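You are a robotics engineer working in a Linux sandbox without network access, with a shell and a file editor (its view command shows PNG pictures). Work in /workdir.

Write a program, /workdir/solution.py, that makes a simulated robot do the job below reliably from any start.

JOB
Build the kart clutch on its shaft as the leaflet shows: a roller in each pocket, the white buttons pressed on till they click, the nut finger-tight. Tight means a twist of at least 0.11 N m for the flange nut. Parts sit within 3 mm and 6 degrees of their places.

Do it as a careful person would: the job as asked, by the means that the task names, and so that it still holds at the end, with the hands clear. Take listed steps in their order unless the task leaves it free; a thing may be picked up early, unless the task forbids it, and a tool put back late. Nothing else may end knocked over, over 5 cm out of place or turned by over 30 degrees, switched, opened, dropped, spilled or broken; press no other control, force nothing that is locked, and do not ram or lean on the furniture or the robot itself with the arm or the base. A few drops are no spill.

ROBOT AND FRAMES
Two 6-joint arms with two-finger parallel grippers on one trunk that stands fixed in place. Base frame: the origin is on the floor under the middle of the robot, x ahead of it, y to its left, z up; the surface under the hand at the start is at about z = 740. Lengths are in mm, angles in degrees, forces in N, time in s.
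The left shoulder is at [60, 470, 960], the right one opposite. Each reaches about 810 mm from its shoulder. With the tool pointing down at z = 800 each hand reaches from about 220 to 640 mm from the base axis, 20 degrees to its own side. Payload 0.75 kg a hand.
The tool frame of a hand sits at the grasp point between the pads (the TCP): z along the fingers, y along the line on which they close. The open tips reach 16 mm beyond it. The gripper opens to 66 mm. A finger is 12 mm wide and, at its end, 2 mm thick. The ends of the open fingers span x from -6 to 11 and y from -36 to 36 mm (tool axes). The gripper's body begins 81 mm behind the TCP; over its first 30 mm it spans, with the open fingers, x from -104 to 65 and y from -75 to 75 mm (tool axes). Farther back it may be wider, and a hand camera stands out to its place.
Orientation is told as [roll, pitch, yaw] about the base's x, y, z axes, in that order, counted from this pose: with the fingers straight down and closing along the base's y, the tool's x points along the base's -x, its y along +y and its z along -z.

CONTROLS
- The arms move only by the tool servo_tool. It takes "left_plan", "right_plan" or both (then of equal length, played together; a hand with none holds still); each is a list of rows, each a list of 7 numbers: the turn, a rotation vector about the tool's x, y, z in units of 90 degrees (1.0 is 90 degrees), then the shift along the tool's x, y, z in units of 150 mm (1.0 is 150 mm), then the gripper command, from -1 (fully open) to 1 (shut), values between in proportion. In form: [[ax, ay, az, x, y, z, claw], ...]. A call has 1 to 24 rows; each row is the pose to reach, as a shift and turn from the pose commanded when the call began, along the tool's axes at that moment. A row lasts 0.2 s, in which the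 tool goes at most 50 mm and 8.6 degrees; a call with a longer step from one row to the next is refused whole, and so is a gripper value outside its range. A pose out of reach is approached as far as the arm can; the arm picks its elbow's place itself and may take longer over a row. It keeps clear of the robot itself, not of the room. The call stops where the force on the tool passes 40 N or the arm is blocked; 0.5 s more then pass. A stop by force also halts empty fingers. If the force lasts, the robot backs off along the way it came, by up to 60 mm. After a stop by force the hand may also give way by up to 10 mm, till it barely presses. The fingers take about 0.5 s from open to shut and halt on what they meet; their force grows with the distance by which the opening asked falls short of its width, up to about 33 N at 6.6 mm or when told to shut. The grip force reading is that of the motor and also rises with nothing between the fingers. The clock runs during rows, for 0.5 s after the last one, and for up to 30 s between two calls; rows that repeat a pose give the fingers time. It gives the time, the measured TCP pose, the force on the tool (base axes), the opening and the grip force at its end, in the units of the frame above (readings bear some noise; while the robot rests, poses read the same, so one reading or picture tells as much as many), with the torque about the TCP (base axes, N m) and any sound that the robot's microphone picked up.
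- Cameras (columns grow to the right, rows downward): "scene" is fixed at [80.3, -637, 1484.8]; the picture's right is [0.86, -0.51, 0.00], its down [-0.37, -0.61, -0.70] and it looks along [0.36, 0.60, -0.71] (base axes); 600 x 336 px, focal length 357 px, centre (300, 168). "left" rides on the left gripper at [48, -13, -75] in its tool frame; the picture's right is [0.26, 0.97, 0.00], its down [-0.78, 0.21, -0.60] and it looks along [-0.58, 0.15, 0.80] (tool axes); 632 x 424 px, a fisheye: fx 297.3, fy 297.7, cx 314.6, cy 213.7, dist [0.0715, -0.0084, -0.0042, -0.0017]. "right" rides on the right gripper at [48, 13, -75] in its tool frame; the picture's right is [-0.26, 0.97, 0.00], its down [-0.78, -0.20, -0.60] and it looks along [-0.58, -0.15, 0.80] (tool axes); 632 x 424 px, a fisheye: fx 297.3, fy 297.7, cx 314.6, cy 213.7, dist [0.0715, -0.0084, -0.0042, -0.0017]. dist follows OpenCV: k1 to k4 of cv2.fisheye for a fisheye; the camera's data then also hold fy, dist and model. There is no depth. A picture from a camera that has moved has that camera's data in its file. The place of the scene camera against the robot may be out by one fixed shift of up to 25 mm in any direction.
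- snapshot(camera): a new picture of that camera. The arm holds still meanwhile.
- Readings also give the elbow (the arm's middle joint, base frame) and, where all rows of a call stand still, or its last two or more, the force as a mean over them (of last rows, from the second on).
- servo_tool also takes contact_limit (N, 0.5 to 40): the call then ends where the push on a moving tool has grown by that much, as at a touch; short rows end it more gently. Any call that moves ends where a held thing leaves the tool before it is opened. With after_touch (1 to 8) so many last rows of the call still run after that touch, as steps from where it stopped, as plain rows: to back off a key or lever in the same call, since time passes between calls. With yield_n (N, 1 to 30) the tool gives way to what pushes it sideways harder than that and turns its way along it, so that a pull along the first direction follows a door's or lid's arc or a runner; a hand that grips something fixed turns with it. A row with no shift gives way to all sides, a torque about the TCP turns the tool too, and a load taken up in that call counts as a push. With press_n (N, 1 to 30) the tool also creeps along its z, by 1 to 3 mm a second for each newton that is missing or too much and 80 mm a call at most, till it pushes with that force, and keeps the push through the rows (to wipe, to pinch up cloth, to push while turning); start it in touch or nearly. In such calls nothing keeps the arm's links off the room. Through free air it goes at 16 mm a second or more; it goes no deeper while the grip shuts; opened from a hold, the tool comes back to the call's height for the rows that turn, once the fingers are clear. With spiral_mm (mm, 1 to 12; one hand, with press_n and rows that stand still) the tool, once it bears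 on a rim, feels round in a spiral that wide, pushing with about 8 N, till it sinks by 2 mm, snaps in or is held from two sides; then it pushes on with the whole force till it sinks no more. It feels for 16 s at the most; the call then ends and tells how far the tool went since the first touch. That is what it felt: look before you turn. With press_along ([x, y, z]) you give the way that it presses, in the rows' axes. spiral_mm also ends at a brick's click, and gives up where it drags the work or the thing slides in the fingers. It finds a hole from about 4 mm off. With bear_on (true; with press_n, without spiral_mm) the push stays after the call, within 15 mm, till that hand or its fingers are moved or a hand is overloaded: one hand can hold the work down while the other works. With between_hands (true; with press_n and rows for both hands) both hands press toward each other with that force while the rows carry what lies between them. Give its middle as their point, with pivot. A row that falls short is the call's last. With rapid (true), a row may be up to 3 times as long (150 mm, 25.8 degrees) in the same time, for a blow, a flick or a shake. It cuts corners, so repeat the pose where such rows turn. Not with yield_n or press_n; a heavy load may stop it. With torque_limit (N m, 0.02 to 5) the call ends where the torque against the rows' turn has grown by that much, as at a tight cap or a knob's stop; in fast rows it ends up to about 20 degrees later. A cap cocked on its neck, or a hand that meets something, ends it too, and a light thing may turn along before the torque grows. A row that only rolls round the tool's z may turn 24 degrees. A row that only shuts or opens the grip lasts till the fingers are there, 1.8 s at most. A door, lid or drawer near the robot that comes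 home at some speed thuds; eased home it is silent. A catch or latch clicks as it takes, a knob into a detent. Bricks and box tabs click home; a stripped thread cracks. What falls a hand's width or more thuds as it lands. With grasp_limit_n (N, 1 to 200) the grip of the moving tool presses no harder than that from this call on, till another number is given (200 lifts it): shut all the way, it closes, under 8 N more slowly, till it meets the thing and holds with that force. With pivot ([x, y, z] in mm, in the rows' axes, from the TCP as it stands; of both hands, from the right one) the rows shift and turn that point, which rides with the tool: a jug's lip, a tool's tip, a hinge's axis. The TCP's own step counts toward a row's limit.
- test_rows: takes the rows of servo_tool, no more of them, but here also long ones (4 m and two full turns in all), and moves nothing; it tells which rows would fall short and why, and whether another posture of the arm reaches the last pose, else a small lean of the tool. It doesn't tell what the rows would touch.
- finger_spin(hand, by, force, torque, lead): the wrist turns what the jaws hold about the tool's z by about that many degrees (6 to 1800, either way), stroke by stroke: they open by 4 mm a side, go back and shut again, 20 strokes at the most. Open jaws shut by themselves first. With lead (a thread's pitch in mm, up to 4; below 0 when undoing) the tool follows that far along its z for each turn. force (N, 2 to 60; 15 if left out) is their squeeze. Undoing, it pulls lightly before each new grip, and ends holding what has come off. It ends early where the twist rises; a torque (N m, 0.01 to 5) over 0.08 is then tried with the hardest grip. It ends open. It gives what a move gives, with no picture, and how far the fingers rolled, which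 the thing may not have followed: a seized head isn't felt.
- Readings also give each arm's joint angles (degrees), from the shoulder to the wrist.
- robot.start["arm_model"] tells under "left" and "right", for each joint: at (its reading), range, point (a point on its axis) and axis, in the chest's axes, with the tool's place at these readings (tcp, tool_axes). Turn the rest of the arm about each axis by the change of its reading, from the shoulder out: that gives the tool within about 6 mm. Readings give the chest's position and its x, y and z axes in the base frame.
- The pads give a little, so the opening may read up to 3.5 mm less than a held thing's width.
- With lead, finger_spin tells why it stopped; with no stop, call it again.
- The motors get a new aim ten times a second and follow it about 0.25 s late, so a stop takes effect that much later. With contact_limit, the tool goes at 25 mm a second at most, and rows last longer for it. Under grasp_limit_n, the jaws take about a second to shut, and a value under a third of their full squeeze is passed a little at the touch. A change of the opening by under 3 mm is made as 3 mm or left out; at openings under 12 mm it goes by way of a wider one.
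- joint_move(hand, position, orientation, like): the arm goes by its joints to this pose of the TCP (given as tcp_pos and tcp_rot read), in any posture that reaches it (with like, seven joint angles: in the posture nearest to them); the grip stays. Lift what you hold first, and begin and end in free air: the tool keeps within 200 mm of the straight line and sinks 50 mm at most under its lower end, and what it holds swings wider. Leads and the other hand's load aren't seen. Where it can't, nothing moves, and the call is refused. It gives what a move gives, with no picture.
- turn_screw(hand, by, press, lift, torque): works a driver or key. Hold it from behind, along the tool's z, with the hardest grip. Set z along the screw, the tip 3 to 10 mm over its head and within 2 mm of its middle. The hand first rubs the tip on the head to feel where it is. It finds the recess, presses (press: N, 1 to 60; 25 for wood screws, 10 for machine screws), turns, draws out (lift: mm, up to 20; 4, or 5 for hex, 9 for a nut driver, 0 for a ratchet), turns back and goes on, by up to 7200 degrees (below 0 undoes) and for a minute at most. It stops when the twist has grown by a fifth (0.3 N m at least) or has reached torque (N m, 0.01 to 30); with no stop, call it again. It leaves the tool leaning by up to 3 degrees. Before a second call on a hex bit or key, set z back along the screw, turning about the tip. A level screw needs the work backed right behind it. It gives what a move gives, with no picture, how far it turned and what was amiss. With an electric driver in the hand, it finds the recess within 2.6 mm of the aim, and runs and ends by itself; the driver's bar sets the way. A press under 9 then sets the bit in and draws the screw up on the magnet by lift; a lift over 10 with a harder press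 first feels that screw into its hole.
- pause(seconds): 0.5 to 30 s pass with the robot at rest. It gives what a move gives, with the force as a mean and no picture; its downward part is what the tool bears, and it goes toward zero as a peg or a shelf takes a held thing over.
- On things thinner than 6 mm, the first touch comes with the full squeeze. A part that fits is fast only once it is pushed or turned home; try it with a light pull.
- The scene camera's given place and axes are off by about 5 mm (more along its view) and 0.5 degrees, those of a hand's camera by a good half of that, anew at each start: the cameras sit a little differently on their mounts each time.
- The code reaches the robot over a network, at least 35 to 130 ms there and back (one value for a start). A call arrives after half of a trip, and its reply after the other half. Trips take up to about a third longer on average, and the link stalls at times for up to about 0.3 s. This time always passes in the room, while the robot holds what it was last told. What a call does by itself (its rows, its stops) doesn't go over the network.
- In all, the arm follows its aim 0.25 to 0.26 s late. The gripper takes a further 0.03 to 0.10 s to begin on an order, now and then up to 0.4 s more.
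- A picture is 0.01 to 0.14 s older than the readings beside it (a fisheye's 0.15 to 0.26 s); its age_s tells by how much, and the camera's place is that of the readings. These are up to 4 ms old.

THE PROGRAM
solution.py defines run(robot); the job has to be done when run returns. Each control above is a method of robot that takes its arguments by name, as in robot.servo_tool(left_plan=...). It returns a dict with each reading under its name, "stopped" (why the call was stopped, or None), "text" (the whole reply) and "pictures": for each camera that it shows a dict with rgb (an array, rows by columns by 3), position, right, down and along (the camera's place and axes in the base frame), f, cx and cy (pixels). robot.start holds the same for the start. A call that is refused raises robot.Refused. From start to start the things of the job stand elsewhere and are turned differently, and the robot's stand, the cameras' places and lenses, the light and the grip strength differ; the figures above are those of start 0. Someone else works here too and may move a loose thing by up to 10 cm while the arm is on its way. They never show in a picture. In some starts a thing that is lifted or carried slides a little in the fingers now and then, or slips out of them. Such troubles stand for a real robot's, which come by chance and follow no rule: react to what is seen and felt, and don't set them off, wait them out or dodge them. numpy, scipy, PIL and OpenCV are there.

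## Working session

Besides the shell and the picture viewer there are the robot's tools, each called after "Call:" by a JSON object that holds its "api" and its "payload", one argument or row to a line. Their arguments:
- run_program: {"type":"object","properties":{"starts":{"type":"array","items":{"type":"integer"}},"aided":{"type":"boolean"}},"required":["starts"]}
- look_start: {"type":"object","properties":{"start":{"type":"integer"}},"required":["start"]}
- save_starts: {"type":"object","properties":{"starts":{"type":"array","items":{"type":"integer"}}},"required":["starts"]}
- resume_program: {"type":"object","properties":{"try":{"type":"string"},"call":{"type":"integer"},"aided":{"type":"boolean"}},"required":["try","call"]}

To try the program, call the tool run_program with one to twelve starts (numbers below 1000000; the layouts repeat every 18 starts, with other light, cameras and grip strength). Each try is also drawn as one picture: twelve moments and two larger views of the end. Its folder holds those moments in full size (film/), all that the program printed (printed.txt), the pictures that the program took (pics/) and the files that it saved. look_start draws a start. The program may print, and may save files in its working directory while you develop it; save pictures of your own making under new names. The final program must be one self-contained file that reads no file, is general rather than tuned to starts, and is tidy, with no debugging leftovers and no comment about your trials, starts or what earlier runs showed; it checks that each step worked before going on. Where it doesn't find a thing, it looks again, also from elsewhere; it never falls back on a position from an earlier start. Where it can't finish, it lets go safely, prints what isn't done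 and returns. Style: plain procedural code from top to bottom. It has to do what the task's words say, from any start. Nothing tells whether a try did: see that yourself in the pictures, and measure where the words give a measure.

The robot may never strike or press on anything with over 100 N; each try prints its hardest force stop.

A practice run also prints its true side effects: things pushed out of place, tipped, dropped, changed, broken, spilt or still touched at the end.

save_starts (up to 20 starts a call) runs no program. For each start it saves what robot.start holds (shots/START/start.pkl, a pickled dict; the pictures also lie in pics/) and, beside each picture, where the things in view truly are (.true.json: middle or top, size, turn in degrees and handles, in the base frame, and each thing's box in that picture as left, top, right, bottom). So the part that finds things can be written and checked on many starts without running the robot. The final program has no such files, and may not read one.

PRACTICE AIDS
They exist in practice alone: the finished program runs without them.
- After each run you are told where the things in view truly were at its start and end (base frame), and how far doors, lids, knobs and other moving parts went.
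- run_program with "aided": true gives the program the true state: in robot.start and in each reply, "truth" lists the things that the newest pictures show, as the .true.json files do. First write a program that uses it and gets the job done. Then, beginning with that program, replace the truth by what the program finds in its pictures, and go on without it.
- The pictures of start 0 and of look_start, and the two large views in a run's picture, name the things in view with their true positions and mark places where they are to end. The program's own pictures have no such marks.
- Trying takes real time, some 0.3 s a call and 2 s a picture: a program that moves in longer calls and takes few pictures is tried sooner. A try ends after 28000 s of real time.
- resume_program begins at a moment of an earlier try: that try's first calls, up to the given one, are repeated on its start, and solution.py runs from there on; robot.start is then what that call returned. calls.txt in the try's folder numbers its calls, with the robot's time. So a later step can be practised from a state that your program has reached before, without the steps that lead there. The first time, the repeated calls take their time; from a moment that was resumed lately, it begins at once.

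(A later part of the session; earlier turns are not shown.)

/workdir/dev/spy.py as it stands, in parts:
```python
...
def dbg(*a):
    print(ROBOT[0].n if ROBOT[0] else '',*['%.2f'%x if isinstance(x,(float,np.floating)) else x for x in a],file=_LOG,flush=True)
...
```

Call:
{"api": "run_program", "payload": {
  "starts": [83,101,119,60,71,62,73,39,66,43],
  "aided": true
}}

```text
start 83: the program ran to its end; ended at 3007 s after 1058 calls; force stops 2, the hardest at 42 N; side effects: none; picture: runs/030_start83/film.png
truly, at the start (base frame, mm): shaft spacer middle [355.0, -49.0, 745.0], turned 38.0 degrees; fixed sheave middle [521.0, 141.0, 769.0], turned -2.0 degrees; idler bushing middle [629.0, 225.0, 747.0], turned 103.0 degrees; sliding sheave middle [603.0, 336.0, 756.0], turned -26.0 degrees; roller weight middle [602.0, -214.0, 757.0], turned -30.0 degrees; roller weight middle [581.0, -250.0, 757.0], turned -30.0 degrees; roller weight middle [560.0, -286.0, 757.0], turned -30.0 degrees; roller weight middle [645.0, -239.0, 757.0], turned -30.0 degrees; roller weight middle [624.0, -275.0, 757.0], turned -30.0 degrees; roller weight middle [603.0, -312.0, 757.0], turned -30.0 degrees; ramp plate middle [613.0, -464.0, 748.0], turned 17.0 degrees; thick washer middle [483.0, -334.0, 742.0], turned -84.0 degrees; slide button middle [330.0, -236.0, 746.0], turned -130.0 degrees; slide button middle [363.0, -126.0, 746.0], turned -142.0 degrees; slide button middle [621.0, -40.0, 746.0], turned 63.0 degrees; flange nut middle [423.0, 33.0, 747.0], turned 68.0 degrees
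truly, at the end (base frame, mm): fixed sheave middle [545.0, -60.0, 809.0], turned 50.0 degrees; sliding sheave middle [544.0, -59.0, 822.0], turned -68.0 degrees; roller weight middle [579.0, -65.0, 827.0], turned 172.0 degrees; roller weight middle [556.0, -90.0, 827.0], turned -68.0 degrees; roller weight middle [522.0, -88.0, 827.0], turned 52.0 degrees; roller weight middle [510.0, -56.0, 828.0], turned 65.0 degrees; roller weight middle [565.0, -34.0, 827.0], turned 52.0 degrees; roller weight middle [532.0, -27.0, 828.0], turned -117.0 degrees; ramp plate middle [613.0, -464.0, 748.0], turned 17.0 degrees; thick washer middle [483.0, -334.0, 742.0], turned -84.0 degrees; slide button middle [614.0, -142.0, 746.0], turned 121.0 degrees; slide button middle [505.0, -75.0, 839.0], turned 165.0 degrees; slide button middle [577.0, -85.0, 840.0], turned 129.0 degrees; flange nut middle [423.0, 33.0, 747.0], turned 68.0 degrees
calibration: 3043 marks, misfit 0.27 mm
setback: the button does not click
setback: the grip on the button missed
setback: the grip on the button missed
setback: the button is not where it was
setback: the right hand bears on something
setback: the right hand bears on something
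setback: the button does not go on its pin
setback: the button does not click
setback: the grip on the button missed
setback: the grip on the button missed
setback: the button is not where it was
not done: button, button, ramp plate, washer, nut

start 101: the program ran to its end; ended at 2840 s after 1175 calls; force stops 0; side effects: none; picture: runs/030_start101/film.png
truly, at the start (base frame, mm): shaft spacer middle [355.0, -49.0, 745.0], turned 38.0 degrees; fixed sheave middle [521.0, 141.0, 769.0], turned -2.0 degrees; idler bushing middle [629.0, 226.0, 747.0], turned 103.0 degrees; sliding sheave middle [603.0, 336.0, 756.0], turned -26.0 degrees; roller weight middle [602.0, -214.0, 757.0], turned -30.0 degrees; roller weight middle [581.0, -250.0, 757.0], turned -30.0 degrees; roller weight middle [560.0, -286.0, 757.0], turned -30.0 degrees; roller weight middle [645.0, -239.0, 757.0], turned -30.0 degrees; roller weight middle [624.0, -275.0, 757.0], turned -30.0 degrees; roller weight middle [603.0, -312.0, 757.0], turned -30.0 degrees; ramp plate middle [613.0, -464.0, 748.0], turned 17.0 degrees; thick washer middle [483.0, -334.0, 742.0], turned -84.0 degrees; slide button middle [330.0, -235.0, 746.0], turned -130.0 degrees; slide button middle [363.0, -126.0, 746.0], turned -142.0 degrees; flange nut middle [423.0, 34.0, 747.0], turned 68.0 degrees
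truly, at the end (base frame, mm): fixed sheave middle [545.0, -60.0, 809.0], turned 49.0 degrees; sliding sheave middle [545.0, -61.0, 822.0], turned -34.0 degrees; roller weight middle [548.0, -25.0, 827.0], turned -95.0 degrees; roller weight middle [572.0, -80.0, 827.0], turned -34.0 degrees; roller weight middle [516.0, -76.0, 827.0], turned -154.0 degrees; roller weight middle [542.0, -93.0, 827.0], turned 86.0 degrees; roller weight middle [574.0, -46.0, 827.0], turned -154.0 degrees; roller weight middle [515.0, -41.0, 827.0], turned -34.0 degrees; ramp plate middle [613.0, -464.0, 748.0], turned 17.0 degrees; thick washer middle [483.0, -334.0, 742.0], turned -84.0 degrees; slide button middle [527.0, -23.0, 839.0], turned 109.0 degrees; flange nut middle [423.0, 34.0, 747.0], turned 68.0 degrees; roller rest middle [601.0, -263.0, 746.0], turned -121.0 degrees
calibration: 2981 marks, misfit 0.34 mm
setback: the fingers met something over the button
setback: the grip on the button missed
setback: the right hand bears on something
setback: the grip on the sliding sheave missed
setback: the sliding sheave is not where it was
setback: no grip on the button is within reach
setback: no grip on the button is within reach
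setback: no grip on the button is within reach
setback: no grip on the button is within reach
setback: no grip on the button is within reach
setback: no grip on the button is within reach
setback: no grip on the button is within reach
setback: no grip on the button is within reach
not done: button, ramp plate, washer, nut

start 119: the program ran to its end; ended at 2257 s after 819 calls; force stops 1, the hardest at 41 N; side effects: none; picture: runs/030_start119/film.png
truly, at the start (base frame, mm): shaft spacer middle [355.0, -49.0, 745.0], turned 38.0 degrees; fixed sheave middle [521.0, 141.0, 769.0], turned -2.0 degrees; idler bushing middle [629.0, 226.0, 747.0], turned 103.0 degrees; sliding sheave middle [603.0, 336.0, 756.0], turned -26.0 degrees; roller weight middle [602.0, -214.0, 757.0], turned -30.0 degrees; roller weight middle [581.0, -250.0, 757.0], turned -30.0 degrees; roller weight middle [560.0, -286.0, 757.0], turned -30.0 degrees; roller weight middle [645.0, -239.0, 757.0], turned -30.0 degrees; roller weight middle [624.0, -275.0, 757.0], turned -30.0 degrees; roller weight middle [603.0, -312.0, 757.0], turned -30.0 degrees; ramp plate middle [613.0, -464.0, 748.0], turned 17.0 degrees; thick washer middle [483.0, -334.0, 742.0], turned -84.0 degrees; slide button middle [330.0, -235.0, 746.0], turned -130.0 degrees; slide button middle [363.0, -126.0, 746.0], turned -142.0 degrees; slide button middle [621.0, -40.0, 746.0], turned 63.0 degrees; flange nut middle [423.0, 34.0, 747.0], turned 68.0 degrees
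truly, at the end (base frame, mm): fixed sheave middle [545.0, -60.0, 809.0], turned 80.0 degrees; sliding sheave middle [545.0, -59.0, 822.0], turned -78.0 degrees; roller weight middle [513.0, -49.0, 827.0], turned -18.0 degrees; roller weight middle [518.0, -83.0, 827.0], turned 42.0 degrees; roller weight middle [550.0, -91.0, 827.0], turned 102.0 degrees; roller weight middle [576.0, -68.0, 827.0], turned 162.0 degrees; roller weight middle [569.0, -37.0, 827.0], turned -138.0 degrees; roller weight middle [539.0, -27.0, 827.0], turned 102.0 degrees; ramp plate middle [613.0, -464.0, 748.0], turned 17.0 degrees; thick washer middle [483.0, -334.0, 742.0], turned -84.0 degrees; slide button middle [261.0, -84.0, 746.0], turned -150.0 degrees; slide button middle [363.0, -126.0, 746.0], turned -142.0 degrees; slide button middle [573.0, -90.0, 840.0], turned 119.0 degrees; flange nut middle [423.0, 34.0, 747.0], turned 68.0 degrees; roller rest middle [603.0, -263.0, 746.0], turned -120.0 degrees
calibration: 2419 marks, misfit 0.33 mm
setback: the button does not click
setback: the grip on the button missed
setback: the fingers met something over the button
setback: the grip on the button missed
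setback: the right hand bears on something
setback: the button has missed its pin
setback: the button does not go on its pin
not done: button, button, button, ramp plate, washer, nut

start 60: the program ran to its end; ended at 2574 s after 1015 calls; force stops 2, the hardest at 41 N; side effects: none; picture: runs/030_start60/film.png
truly, at the start (base frame, mm): shaft spacer middle [314.0, 99.0, 745.0], turned -13.0 degrees; fixed sheave middle [414.0, 236.0, 769.0], turned 19.0 degrees; idler bushing middle [520.0, 153.0, 747.0], turned 169.0 degrees; sliding sheave middle [533.0, 405.0, 756.0], turned -153.0 degrees; roller weight middle [325.0, -126.0, 757.0], turned 31.0 degrees; roller weight middle [347.0, -161.0, 757.0], turned 31.0 degrees; roller weight middle [369.0, -197.0, 757.0], turned 31.0 degrees; roller weight middle [368.0, -100.0, 757.0], turned 31.0 degrees; roller weight middle [390.0, -135.0, 757.0], turned 31.0 degrees; roller weight middle [412.0, -171.0, 757.0], turned 31.0 degrees; ramp plate middle [423.0, -388.0, 748.0], turned -80.0 degrees; thick washer middle [500.0, -128.0, 742.0], turned 134.0 degrees; slide button middle [389.0, -271.0, 746.0], turned -23.0 degrees; slide button middle [307.0, 3.0, 746.0], turned -129.0 degrees; slide button middle [451.0, -285.0, 746.0], turned -114.0 degrees; flange nut middle [478.0, -71.0, 747.0], turned -157.0 degrees
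truly, at the end (base frame, mm): fixed sheave middle [445.0, 41.0, 809.0], turned 67.0 degrees; sliding sheave middle [445.0, 40.0, 822.0], turned -160.0 degrees; roller weight middle [472.0, 18.0, 827.0], turned -40.0 degrees; roller weight middle [415.0, 28.0, 827.0], turned 20.0 degrees; roller weight middle [440.0, 8.0, 827.0], turned 80.0 degrees; ramp plate middle [446.0, 40.0, 846.0], turned -161.0 degrees; thick washer middle [444.0, 40.0, 856.0], turned 110.0 degrees; slide button middle [431.0, 80.0, 839.0], turned 168.0 degrees; slide button middle [419.0, 8.0, 839.0], turned -165.0 degrees; slide button middle [487.0, 33.0, 839.0], turned 14.0 degrees; flange nut middle [445.0, 40.0, 866.0], turned 171.0 degrees; roller rest middle [367.0, -149.0, 746.0], turned -59.0 degrees
calibration: 4082 marks, misfit 0.33 mm
setback: the spacer is not where it was
setback: the button does not click
setback: the button does not click
setback: the grip on the button missed
the clutch is built

start 71: the program ran to its end; ended at 2372 s after 937 calls; force stops 1, the hardest at 42 N; side effects: none; picture: runs/030_start71/film.png
truly, at the start (base frame, mm): shaft spacer middle [478.0, 279.0, 745.0], turned 116.0 degrees; fixed sheave middle [491.0, 148.0, 769.0], turned -170.0 degrees; idler bushing middle [330.0, 210.0, 747.0], turned -162.0 degrees; sliding sheave middle [358.0, 357.0, 756.0], turned 135.0 degrees; roller weight middle [279.0, -79.0, 757.0], turned 24.0 degrees; roller weight middle [296.0, -117.0, 757.0], turned 24.0 degrees; roller weight middle [314.0, -155.0, 757.0], turned 24.0 degrees; roller weight middle [325.0, -58.0, 757.0], turned 24.0 degrees; roller weight middle [342.0, -96.0, 757.0], turned 24.0 degrees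; roller weight middle [359.0, -135.0, 757.0], turned 24.0 degrees; ramp plate middle [492.0, -436.0, 748.0], turned -173.0 degrees; thick washer middle [319.0, 66.0, 742.0], turned 38.0 degrees; slide button middle [548.0, 20.0, 746.0], turned -158.0 degrees; slide button middle [618.0, -167.0, 746.0], turned 129.0 degrees; slide button middle [315.0, -290.0, 746.0], turned 144.0 degrees; flange nut middle [290.0, -233.0, 747.0], turned 61.0 degrees
truly, at the end (base frame, mm): fixed sheave middle [445.0, -10.0, 809.0], turned -146.0 degrees; idler bushing middle [445.0, -10.0, 799.0], turned -78.0 degrees; sliding sheave middle [444.0, -10.0, 822.0], turned -135.0 degrees; roller weight middle [412.0, -2.0, 827.0], turned -15.0 degrees; roller weight middle [436.0, 22.0, 827.0], turned 105.0 degrees; roller weight middle [452.0, -42.0, 827.0], turned -75.0 degrees; roller weight middle [470.0, 15.0, 827.0], turned 45.0 degrees; roller weight middle [479.0, -20.0, 827.0], turned -15.0 degrees; roller weight middle [420.0, -33.0, 827.0], turned 45.0 degrees; ramp plate middle [445.0, -10.0, 846.0], turned -15.0 degrees; thick washer middle [445.0, -11.0, 856.0], turned 37.0 degrees; slide button middle [414.0, 20.0, 839.0], turned -147.0 degrees; slide button middle [485.0, 1.0, 839.0], turned 178.0 degrees; slide button middle [433.0, -51.0, 839.0], turned -120.0 degrees; flange nut middle [445.0, -10.0, 866.0], turned -29.0 degrees
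calibration: 3845 marks, misfit 0.25 mm
setback: the sliding sheave is not where it was
setback: the button does not click
setback: the grip on the button missed
setback: the grip on the button missed
the clutch is built

start 62: the program ran to its end; ended at 2029 s after 788 calls; force stops 0; side effects: none; picture: runs/030_start62/film.png
truly, at the start (base frame, mm): shaft spacer middle [562.0, 82.0, 745.0], turned -149.0 degrees; fixed sheave middle [694.0, 325.0, 769.0], turned -28.0 degrees; idler bushing middle [624.0, -152.0, 747.0], turned -122.0 degrees; sliding sheave middle [279.0, 292.0, 756.0], turned -178.0 degrees; roller weight middle [484.0, -179.0, 757.0], turned -3.0 degrees; roller weight middle [482.0, -221.0, 757.0], turned -3.0 degrees; roller weight middle [480.0, -263.0, 757.0], turned -3.0 degrees; roller weight middle [534.0, -182.0, 757.0], turned -3.0 degrees; roller weight middle [532.0, -224.0, 757.0], turned -3.0 degrees; roller weight middle [530.0, -266.0, 757.0], turned -3.0 degrees; ramp plate middle [563.0, -433.0, 748.0], turned -155.0 degrees; thick washer middle [360.0, -334.0, 742.0], turned 41.0 degrees; slide button middle [388.0, -220.0, 746.0], turned -128.0 degrees; slide button middle [408.0, -287.0, 746.0], turned 155.0 degrees; slide button middle [689.0, -253.0, 746.0], turned 68.0 degrees; flange nut middle [395.0, -82.0, 747.0], turned -104.0 degrees
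truly, at the end (base frame, mm): fixed sheave middle [495.0, -60.0, 809.0], turned -109.0 degrees; sliding sheave middle [495.0, -60.0, 822.0], turned -98.0 degrees; roller weight middle [525.0, -48.0, 827.0], turned -157.0 degrees; roller weight middle [489.0, -93.0, 827.0], turned -98.0 degrees; roller weight middle [464.0, -72.0, 827.0], turned -158.0 degrees; roller weight middle [523.0, -81.0, 827.0], turned -38.0 degrees; roller weight middle [469.0, -40.0, 827.0], turned -38.0 degrees; roller weight middle [500.0, -24.0, 827.0], turned 82.0 degrees; ramp plate middle [495.0, -60.0, 846.0], turned -97.0 degrees; thick washer middle [496.0, -60.0, 856.0], turned 177.0 degrees; slide button middle [520.0, -27.0, 839.0], turned 102.0 degrees; slide button middle [453.0, -55.0, 839.0], turned 176.0 degrees; slide button middle [511.0, -99.0, 839.0], turned -102.0 degrees; flange nut middle [495.0, -60.0, 866.0], turned -129.0 degrees; roller rest middle [503.0, -223.0, 746.0], turned -94.0 degrees
calibration: 3245 marks, misfit 0.34 mm
setback: the spacer is not where it was
setback: the spacer slipped out of the fingers
the clutch is built

start 73: the program ran to its end; ended at 2496 s after 1035 calls; force stops 3, the hardest at 43 N; side effects: none; picture: runs/030_start73/film.png
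truly, at the start (base frame, mm): shaft spacer middle [388.0, -214.0, 745.0], turned -140.0 degrees; fixed sheave middle [549.0, 59.0, 769.0], turned -42.0 degrees; idler bushing middle [396.0, -281.0, 747.0], turned 99.0 degrees; sliding sheave middle [445.0, 302.0, 756.0], turned 118.0 degrees; roller weight middle [511.0, -280.0, 757.0], turned -7.0 degrees; roller weight middle [506.0, -321.0, 757.0], turned -7.0 degrees; roller weight middle [501.0, -363.0, 757.0], turned -7.0 degrees; roller weight middle [561.0, -286.0, 757.0], turned -7.0 degrees; roller weight middle [556.0, -328.0, 757.0], turned -7.0 degrees; roller weight middle [550.0, -369.0, 757.0], turned -7.0 degrees; ramp plate middle [271.0, -251.0, 748.0], turned 54.0 degrees; thick washer middle [659.0, -99.0, 742.0], turned -62.0 degrees; slide button middle [489.0, -473.0, 746.0], turned 117.0 degrees; slide button middle [594.0, -131.0, 746.0], turned -76.0 degrees; slide button middle [565.0, -439.0, 746.0], turned 150.0 degrees; flange nut middle [654.0, -365.0, 747.0], turned -55.0 degrees
truly, at the end (base frame, mm): fixed sheave middle [494.0, -160.0, 809.0], turned -38.0 degrees; sliding sheave middle [494.0, -160.0, 822.0], turned 109.0 degrees; roller weight middle [473.0, -185.0, 827.0], turned -131.0 degrees; roller weight middle [506.0, -194.0, 827.0], turned 109.0 degrees; ramp plate middle [495.0, -160.0, 846.0], turned -11.0 degrees; thick washer middle [495.0, -159.0, 856.0], turned -73.0 degrees; slide button middle [462.0, -133.0, 839.0], turned -69.0 degrees; slide button middle [534.0, -146.0, 839.0], turned 52.0 degrees; slide button middle [486.0, -201.0, 839.0], turned -110.0 degrees; flange nut middle [495.0, -160.0, 866.0], turned -55.0 degrees; roller rest middle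 [529.0, -325.0, 746.0], turned -97.0 degrees
calibration: 2965 marks, misfit 0.26 mm
setback: the button is not where it was
setback: the sliding sheave is not down on its seat
setback: the button does not click
setback: the button does not click
the clutch is built

start 39: the program ran to its end; ended at 1958 s after 752 calls; force stops 1, the hardest at 44 N; side effects: none; picture: runs/030_start39/film.png
truly, at the start (base frame, mm): shaft spacer middle [365.0, 81.0, 745.0], turned 37.0 degrees; fixed sheave middle [506.0, 87.0, 769.0], turned 11.0 degrees; idler bushing middle [278.0, 166.0, 747.0], turned 137.0 degrees; sliding sheave middle [644.0, 225.0, 756.0], turned 97.0 degrees; roller weight middle [372.0, -226.0, 757.0], turned -4.0 degrees; roller weight middle [369.0, -268.0, 757.0], turned -4.0 degrees; roller weight middle [365.0, -310.0, 757.0], turned -4.0 degrees; roller weight middle [422.0, -230.0, 757.0], turned -4.0 degrees; roller weight middle [418.0, -272.0, 757.0], turned -4.0 degrees; roller weight middle [415.0, -314.0, 757.0], turned -4.0 degrees; ramp plate middle [498.0, -446.0, 748.0], turned -84.0 degrees; thick washer middle [339.0, -143.0, 742.0], turned 9.0 degrees; slide button middle [626.0, -76.0, 746.0], turned -150.0 degrees; slide button middle [362.0, -374.0, 746.0], turned 146.0 degrees; slide button middle [406.0, -477.0, 746.0], turned 28.0 degrees; flange nut middle [475.0, -9.0, 747.0], turned 72.0 degrees
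truly, at the end (base frame, mm): fixed sheave middle [494.0, -110.0, 809.0], turned 38.0 degrees; sliding sheave middle [494.0, -109.0, 822.0], turned 159.0 degrees; roller weight middle [522.0, -86.0, 827.0], turned -141.0 degrees; roller weight middle [524.0, -120.0, 827.0], turned 159.0 degrees; roller weight middle [489.0, -77.0, 827.0], turned -81.0 degrees; roller weight middle [463.0, -98.0, 827.0], turned 159.0 degrees; roller weight middle [468.0, -129.0, 827.0], turned -141.0 degrees; roller weight middle [499.0, -145.0, 827.0], turned 99.0 degrees; ramp plate middle [498.0, -446.0, 748.0], turned -84.0 degrees; thick washer middle [339.0, -143.0, 742.0], turned 9.0 degrees; slide button middle [452.0, -115.0, 839.0], turned -132.0 degrees; slide button middle [520.0, -142.0, 840.0], turned -121.0 degrees; slide button middle [423.0, -116.0, 746.0], turned 0.0 degrees; flange nut middle [475.0, -9.0, 747.0], turned 72.0 degrees; roller rest middle [391.0, -271.0, 746.0], turned -95.0 degrees
calibration: 2866 marks, misfit 0.34 mm
setback: the button does not click
setback: the grip on the button missed
setback: the button is not where it was
setback: the right hand bears on something
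setback: the right hand bears on something
setback: the button does not go on its pin
setback: the right hand bears on something
setback: the button slipped out of the fingers
not done: button, button, ramp plate, washer, nut

start 66: the program ran to its end; ended at 2712 s after 1140 calls; force stops 3, the hardest at 44 N; side effects: none; picture: runs/030_start66/film.png
truly, at the start (base frame, mm): shaft spacer middle [276.0, -2.0, 745.0], turned -177.0 degrees; fixed sheave middle [573.0, 338.0, 769.0], turned -117.0 degrees; idler bushing middle [522.0, 205.0, 747.0], turned 26.0 degrees; sliding sheave middle [380.0, 209.0, 756.0], turned -52.0 degrees; roller weight middle [473.0, -68.0, 757.0], turned -29.0 degrees; roller weight middle [453.0, -105.0, 757.0], turned -29.0 degrees; roller weight middle [433.0, -141.0, 757.0], turned -29.0 degrees; roller weight middle [517.0, -92.0, 757.0], turned -29.0 degrees; roller weight middle [497.0, -129.0, 757.0], turned -29.0 degrees; roller weight middle [477.0, -165.0, 757.0], turned -29.0 degrees; ramp plate middle [649.0, -257.0, 748.0], turned 121.0 degrees; thick washer middle [498.0, -238.0, 742.0], turned -13.0 degrees; slide button middle [353.0, 85.0, 746.0], turned -98.0 degrees; slide button middle [603.0, 7.0, 746.0], turned 55.0 degrees; slide button middle [302.0, -75.0, 746.0], turned 81.0 degrees; flange nut middle [585.0, 165.0, 747.0], turned 128.0 degrees
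truly, at the end (base frame, mm): fixed sheave middle [495.0, 91.0, 809.0], turned -107.0 degrees; sliding sheave middle [494.0, 90.0, 822.0], turned 46.0 degrees; roller weight middle [470.0, 65.0, 827.0], turned 46.0 degrees; roller weight middle [460.0, 100.0, 827.0], turned 166.0 degrees; roller weight middle [503.0, 59.0, 827.0], turned 106.0 degrees; roller weight middle [526.0, 82.0, 827.0], turned 166.0 degrees; thick washer middle [498.0, -238.0, 742.0], turned -13.0 degrees; slide button middle [454.0, 79.0, 839.0], turned -148.0 degrees; slide button middle [536.0, 99.0, 828.0], turned -82.0 degrees; flange nut middle [585.0, 165.0, 747.0], turned 128.0 degrees
calibration: 3910 marks, misfit 0.24 mm
setback: the roller is not where it was
setback: the button does not click
setback: the button does not click
setback: the button does not click
setback: the grip on the button missed
setback: the grip on the button missed
setback: the grip on the button missed
setback: no grip on the button is within reach
no button is to be seen
not done: button, ramp plate, washer, nut

start 43: the program ran to its end; ended at 1680 s after 700 calls; force stops 0; side effects: none; picture: runs/030_start43/film.png
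truly, at the start (base frame, mm): shaft spacer middle [379.0, 76.0, 745.0], turned -172.0 degrees; fixed sheave middle [369.0, 206.0, 769.0], turned 88.0 degrees; idler bushing middle [581.0, -18.0, 747.0], turned 144.0 degrees; sliding sheave middle [573.0, 359.0, 756.0], turned 68.0 degrees; roller weight middle [484.0, -205.0, 757.0], turned -11.0 degrees; roller weight middle [476.0, -246.0, 757.0], turned -11.0 degrees; roller weight middle [468.0, -287.0, 757.0], turned -11.0 degrees; roller weight middle [533.0, -214.0, 757.0], turned -11.0 degrees; roller weight middle [525.0, -255.0, 757.0], turned -11.0 degrees; roller weight middle [517.0, -297.0, 757.0], turned -11.0 degrees; ramp plate middle [474.0, -425.0, 748.0], turned -13.0 degrees; thick washer middle [250.0, -370.0, 742.0], turned 39.0 degrees; slide button middle [369.0, -111.0, 746.0], turned 160.0 degrees; slide button middle [187.0, -178.0, 746.0], turned 101.0 degrees; slide button middle [395.0, -311.0, 746.0], turned -97.0 degrees; flange nut middle [303.0, -15.0, 747.0], turned -103.0 degrees
truly, at the end (base frame, mm): fixed sheave middle [445.0, -61.0, 809.0], turned 134.0 degrees; sliding sheave middle [445.0, -62.0, 822.0], turned 74.0 degrees; roller weight middle [480.0, -52.0, 827.0], turned 14.0 degrees; roller weight middle [413.0, -69.0, 827.0], turned -166.0 degrees; roller weight middle [435.0, -93.0, 827.0], turned -106.0 degrees; roller weight middle [454.0, -30.0, 827.0], turned 74.0 degrees; roller weight middle [422.0, -39.0, 827.0], turned 134.0 degrees; roller weight middle [468.0, -85.0, 827.0], turned -46.0 degrees; ramp plate middle [474.0, -425.0, 748.0], turned -13.0 degrees; thick washer middle [250.0, -370.0, 742.0], turned 39.0 degrees; slide button middle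 [435.0, -21.0, 839.0], turned 11.0 degrees; slide button middle [187.0, -178.0, 746.0], turned 101.0 degrees; slide button middle [485.0, -73.0, 839.0], turned -100.0 degrees; flange nut middle [303.0, -15.0, 747.0], turned -103.0 degrees; roller rest middle [499.0, -251.0, 746.0], turned -101.0 degrees
calibration: 3009 marks, misfit 0.25 mm
setback: the fingers met something over the button
setback: the button is not where it was
no button is to be seen
not done: button, ramp plate, washer, nut
```

```bash
cd /workdir && cat > dev/press.py <<'EOF'
# summary of all button presses: pose, depth on pin, force, sink, lateral shift, result
import glob,re,sys
for d in sorted(glob.glob('/workdir/runs/%s_start*'%sys.argv[1])):
    out=[]; P=[]; on=False
    def flush():
        global P
        if P: out.append('F%.0f(%.0f,%.0f) lat %.1f,%.1f sink %.1f%s'%(P[-1][6],P[-1][4],P[-1][5],*P[-1][1:4],' SNAP' if snap else '')); P=[]
    for l in open(d+'/dbg.txt'):
        w=l.replace('[',' ').replace(']',' ').split()
        if '== button' in l: pose=w[3][0]+' '+w[-1]; snap=False; P=[]; out=[]
        elif len(w)>2 and w[1]=='on' and w[2]=='pin': out.append('%s pin %s'%(w[0],w[3]))
        elif len(w)>2 and w[1]=='on' and w[2]=='cap': flush(); out.append('cap %s,%s,%s F%s'%(*w[3:6],w[8]))
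        elif 'heard: snap' in l: snap=True
        elif 'passed 40' in l or '!! servo_tool f' in l: out.append('stop')
        elif len(w)>2 and w[1]=='press': P.append([float(x) for x in w[2:]])
        elif ('## done button' in l or 'SETBACK' in l) and out:
            flush(); print(d.split('start')[1],pose,' | '.join(out),'ok' if 'done' in l else 'FAIL'); out=[]
EOF
python3 dev/press.py 030
```

```text
101 r -180/-45 547 pin -0.56 | F7(2,0) lat -0.1,1.7 sink 0.3 | cap -1.2,-1.7,-1. F3.6 | F21(5,3) lat -1.7,4.8 sink 3.1 SNAP ok
101 l 100/-45 611 pin -1.89 | F7(3,-2) lat 1.1,-0.3 sink 1.4 | cap -1.1,0.9,0.1 F3.9 | F14(-0,-0) lat 1.0,-1.0 sink 2.3 SNAP ok
119 r -180/-55 417 pin 1.33 | F7(0,0) lat 0.5,0.2 sink 0.7 | cap -0.9,-0.4,0.2 F4.4 | F37(1,0) lat 5.8,-0.6 sink 28.1 | cap -0.3,-1.6,3.1 F1.5 | F40(3,1) lat 4.4,-0.9 sink 25.8 FAIL
119 r -100/-45 614 pin 19.11 FAIL
119 r -180/-45 678 pin 2.87 | 690 pin 4.45 | F7(-1,-1) lat 2.0,6.5 sink 10.0 FAIL
119 r -110/-45 766 pin 17.49 | 799 pin 0.16 FAIL
39 r -180/-45 399 pin 0.65 | F8(0,0) lat 0.7,-0.6 sink 1.2 | cap -0.7,-1.5,-0.2 F3.6 | F14(-1,-1) lat 2.1,-1.3 sink 2.6 SNAP ok
39 r -180/-55 438 pin 2.09 | F8(-1,-2) lat -0.2,0.7 sink 0.4 | cap -1.4,-1.6,-0.2 F4. | F37(-4,-3) lat 9.3,-0.6 sink 25.5 | cap -0.8,-0.7,1.4 F1.7 | F38(-6,-5) lat 8.8,1.1 sink 26.2 FAIL
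39 r -70/-45 657 pin 17.90 | 701 pin 18.37 FAIL
43 r -100/-55 375 pin 0.56 | F6(-1,-1) lat -0.5,0.2 sink 0.0 | cap -0.,-1.4,0.7 F5.3 | F14(1,-1) lat -3.7,1.7 sink 3.1 SNAP ok
43 l -180/-45 490 pin 3.46 | F8(-0,1) lat 0.4,-1.1 sink 1.6 | cap -0.8,0.1,1.1 F3. | F21(-1,3) lat -0.2,-2.1 sink 3.9 SNAP ok
60 r -170/-55 458 pin 4.34 | F7(-0,-1) lat 0.0,-0.5 sink 0.5 | cap -0.7,-1.8,-2.8 F5. | F1(-0,1) lat 16.7,11.7 sink 60.3 SNAP ok
60 r -90/-50 512 pin 0.04 | F6(-2,-2) lat 0.1,0.5 sink 0.7 | cap -0.4,-1.1,-1.8 F3.9 | F36(1,1) lat 8.7,6.6 sink 24.8 | cap -0.8,-0.9,-1.7 F3.8 | F39(2,1) lat 2.6,2.8 sink 3.6 FAIL
60 l -170/-45 608 pin -0.40 | F7(1,0) lat -0.6,-0.7 sink 1.5 | cap -1.1,0.9,0.4 F3.9 | F37(-1,2) lat -0.2,3.3 sink 3.4 | cap -1.3,0.6,0.8 F4.3 | F38(1,4) lat -3.8,-5.5 sink 7.5 FAIL
60 l 70/-45 718 pin 1.80 | F6(-2,2) lat -0.7,0.1 sink 0.7 | cap -0.1,1.,0.1 F3.7 | F36(-4,2) lat -4.4,-0.0 sink 3.9 | cap -0.5,0.6,0.7 F3.7 | F26(-2,1) lat -1.8,1.0 sink 3.1 SNAP ok
60 l -180/-45 796 pin 3.85 | F6(0,-1) lat -0.6,0.8 sink 0.3 | cap -0.8,0.6,0.4 F3.8 | F22(-0,-0) lat 0.8,2.3 sink 3.1 SNAP ok
62 r -180/-50 432 pin 0.62 | F8(-2,-2) lat 1.8,-1.0 sink 1.7 | cap -1.6,-0.6,-0.5 F4.2 | F15(-1,-1) lat 0.5,-2.2 sink 2.3 SNAP ok
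62 l 100/-45 490 pin 0.79 | F7(-2,2) lat 0.5,-1.2 sink 1.6 | cap -1.2,1.8,0.1 F3.9 | F22(-2,2) lat -0.4,-2.5 sink 3.2 SNAP ok
62 r -100/-45 551 pin 0.06 | F7(0,-0) lat 0.7,0.6 sink 0.7 | cap -1.9,0.6,0.1 F4.1 | F18(1,0) lat 0.3,2.0 sink 2.5 SNAP ok
66 l 80/-55 444 pin 1.11 | F8(-3,1) lat -0.9,-0.2 sink 1.0 | cap 0.,1.6,0.4 F4.2 | F31(-1,3) lat 20.0,-30.8 sink 98.2 | cap -0.3,1.1,1. F3.9 | F36(-4,2) lat 19.5,-31.6 sink 97.6 FAIL
66 l 100/-45 552 pin -1.24 | F7(-1,1) lat -0.7,0.1 sink 0.8 | cap -1.5,1.5,0.6 F3.8 | F21(-3,1) lat -1.5,-0.9 sink 4.1 SNAP ok
66 r -160/-55 598 pin -0.02 | F7(-1,-0) lat 0.5,-0.2 sink 0.8 | cap -0.7,0.1,1. F3.4 | F36(-3,-5) lat 5.8,-1.6 sink 4.7 | cap -0.4,-0.6,1.1 F3.1 | F38(-2,-3) lat 4.0,-1.0 sink 4.7 SNAP ok
66 r -100/-50 701 pin 1.48 | F6(0,0) lat -0.2,1.2 sink 3.8 | cap -0.5,-1.1,1.2 F3.4 | F34(7,7) lat 24.4,28.5 sink 97.4 | cap -0.5,0.2,4.2 F0.9 | F38(-4,-2) lat 9.3,6.4 sink 27.1 FAIL
66 l -160/-45 836 pin -1.13 | F6(-1,2) lat 0.9,-0.3 sink 3.0 | cap -0.6,0.8,3.1 F1.5 | F38(-2,1) lat -0.6,0.2 sink 1.9 | cap -0.4,2.2,1.9 F0.9 | F37(-0,2) lat -1.6,-0.7 sink 3.5 FAIL
71 l -180/-45 447 pin -0.89 | F6(-1,2) lat -0.0,-0.4 sink 1.0 | cap -1.4,1.7,0.3 F3.7 | F24(-1,3) lat 0.3,1.3 sink 3.4 SNAP ok
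71 r -180/-55 494 pin -0.07 | F7(-1,-2) lat 0.2,0.0 sink 0.7 | cap -1.,-0.8,0.5 F4.6 | F36(-5,-3) lat 10.4,0.7 sink 27.0 | cap 0.1,-0.7,3.9 F1.5 | F39(2,2) lat 6.2,-4.1 sink 26.3 FAIL
71 r -90/-45 626 pin -0.03 | F7(-1,-2) lat -0.3,0.2 sink 1.2 | cap -0.8,-0.8,0.6 F4.9 | F22(-2,-2) lat -1.3,0.8 sink 3.0 SNAP ok
71 r -170/-45 683 pin 0.18 | F6(-1,-2) lat 0.6,-0.3 sink 1.1 | cap -1.1,-1.2,0.5 F4.6 | F19(-1,-2) lat -0.6,1.5 sink 2.9 SNAP ok
73 r -80/-45 531 pin 0.05 | F7(-4,-1) lat -0.1,0.2 sink 0.2 | cap -1.1,-1.1,0.3 F4.8 | F37(-0,0) lat -2.5,-0.1 sink 3.9 | cap -1.2,-1.1,1. F4.3 | F37(-4,-0) lat -4.8,0.8 sink 3.5 FAIL
73 r -180/-45 613 pin -0.33 | F6(1,0) lat 0.1,-0.4 sink 0.1 | cap -0.6,-1.4,-0.5 F5.8 | F38(-1,-2) lat 1.4,-2.1 sink 3.8 | cap -0.2,-2.3,-0.3 F4.7 | F35(-3,-2) lat 3.4,-3.5 sink 4.0 FAIL
73 r 130/-45 698 pin -0.66 | F7(-2,-1) lat -0.0,-1.1 sink 0.9 | cap -0.2,-1.3,0. F4.7 | F38(-2,-1) lat -0.6,-5.3 sink 2.6 | cap 0.4,-1.,0.3 F4.9 | F31(1,2) lat -0.7,-4.3 sink 2.9 SNAP ok
73 r -110/-45 757 pin -0.65 | F7(1,0) lat 0.1,1.0 sink 1.2 | cap -1.3,-0.5,0.8 F6.3 | F11(-1,1) lat 0.3,0.7 sink 1.6 SNAP ok
73 r -60/-40 815 pin -1.01 | F8(4,1) lat -0.3,0.5 sink 1.8 | cap -2.3,-1.8,0.7 F3.7 | F37(-2,-1) lat -1.9,-0.9 sink 3.2 | cap -1.6,-1.4,0.2 F3.3 | F38(-0,0) lat -4.9,0.6 sink 4.4 SNAP ok
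83 r -180/-55 461 pin 0.61 | F7(-1,-1) lat 0.2,-0.2 sink 0.6 | cap -0.4,1.7,1.2 F4.8 | F36(-5,-4) lat 9.6,-0.1 sink 26.2 | cap -0.5,-0.2,3.1 F1.5 | F37(1,0) lat 6.8,-2.1 sink 26.0 FAIL
83 l 100/-45 668 pin 1.10 | F7(-1,1) lat 0.7,-0.9 sink 1.4 | cap -0.8,1.2,-0.3 F4.1 | F18(-3,2) lat 2.3,-1.1 sink 3.9 SNAP ok
83 r -180/-45 824 pin 4.35 | 857 pin -1.72 FAIL
83 r -110/-45 924 pin 18.48 | 945 pin -1.91 | F7(-1,-1) lat -0.5,2.3 sink 1.7 | cap -1.2,-0.1,2.8 F2.7 | F38(1,-0) lat 5.1,9.5 sink 24.6 | cap -0.,-0.4,3.5 F1.9 | F36(-0,-2) lat 4.0,12.7 sink 24.6 FAIL
```

```bash
cd /workdir && wc -l src/*.py && cat build.sh && ls runs | tail -30
```

```text
  143 src/10_geometry.py
  106 src/20_camera.py
   39 src/25_hand.py
   94 src/30_calibration.py
  137 src/40_edges.py
  168 src/50_motion.py
   46 src/55_survey.py
  264 src/60_find.py
  293 src/65_plan.py
  360 src/70_handling.py
  108 src/80_rings.py
  190 src/85_pockets.py
  111 src/90_run.py
 2059 total
#!/bin/sh
# usage: build.sh [dev files...]
cd /workdir; cat src/*.py "$@" > solution.py; python3 -m py_compile solution.py
026_start40
026_start48
027_start13
027_start20
027_start5
027_start9
028_start11
028_start29
028_start47
028_start65
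029_start38
029_start42
029_start44
029_start46
029_start49
029_start50
029_start51
029_start52
029_start53
029_start55
030_start101
030_start119
030_start39
030_start43
030_start60
030_start62
030_start66
030_start71
030_start73
030_start83
```

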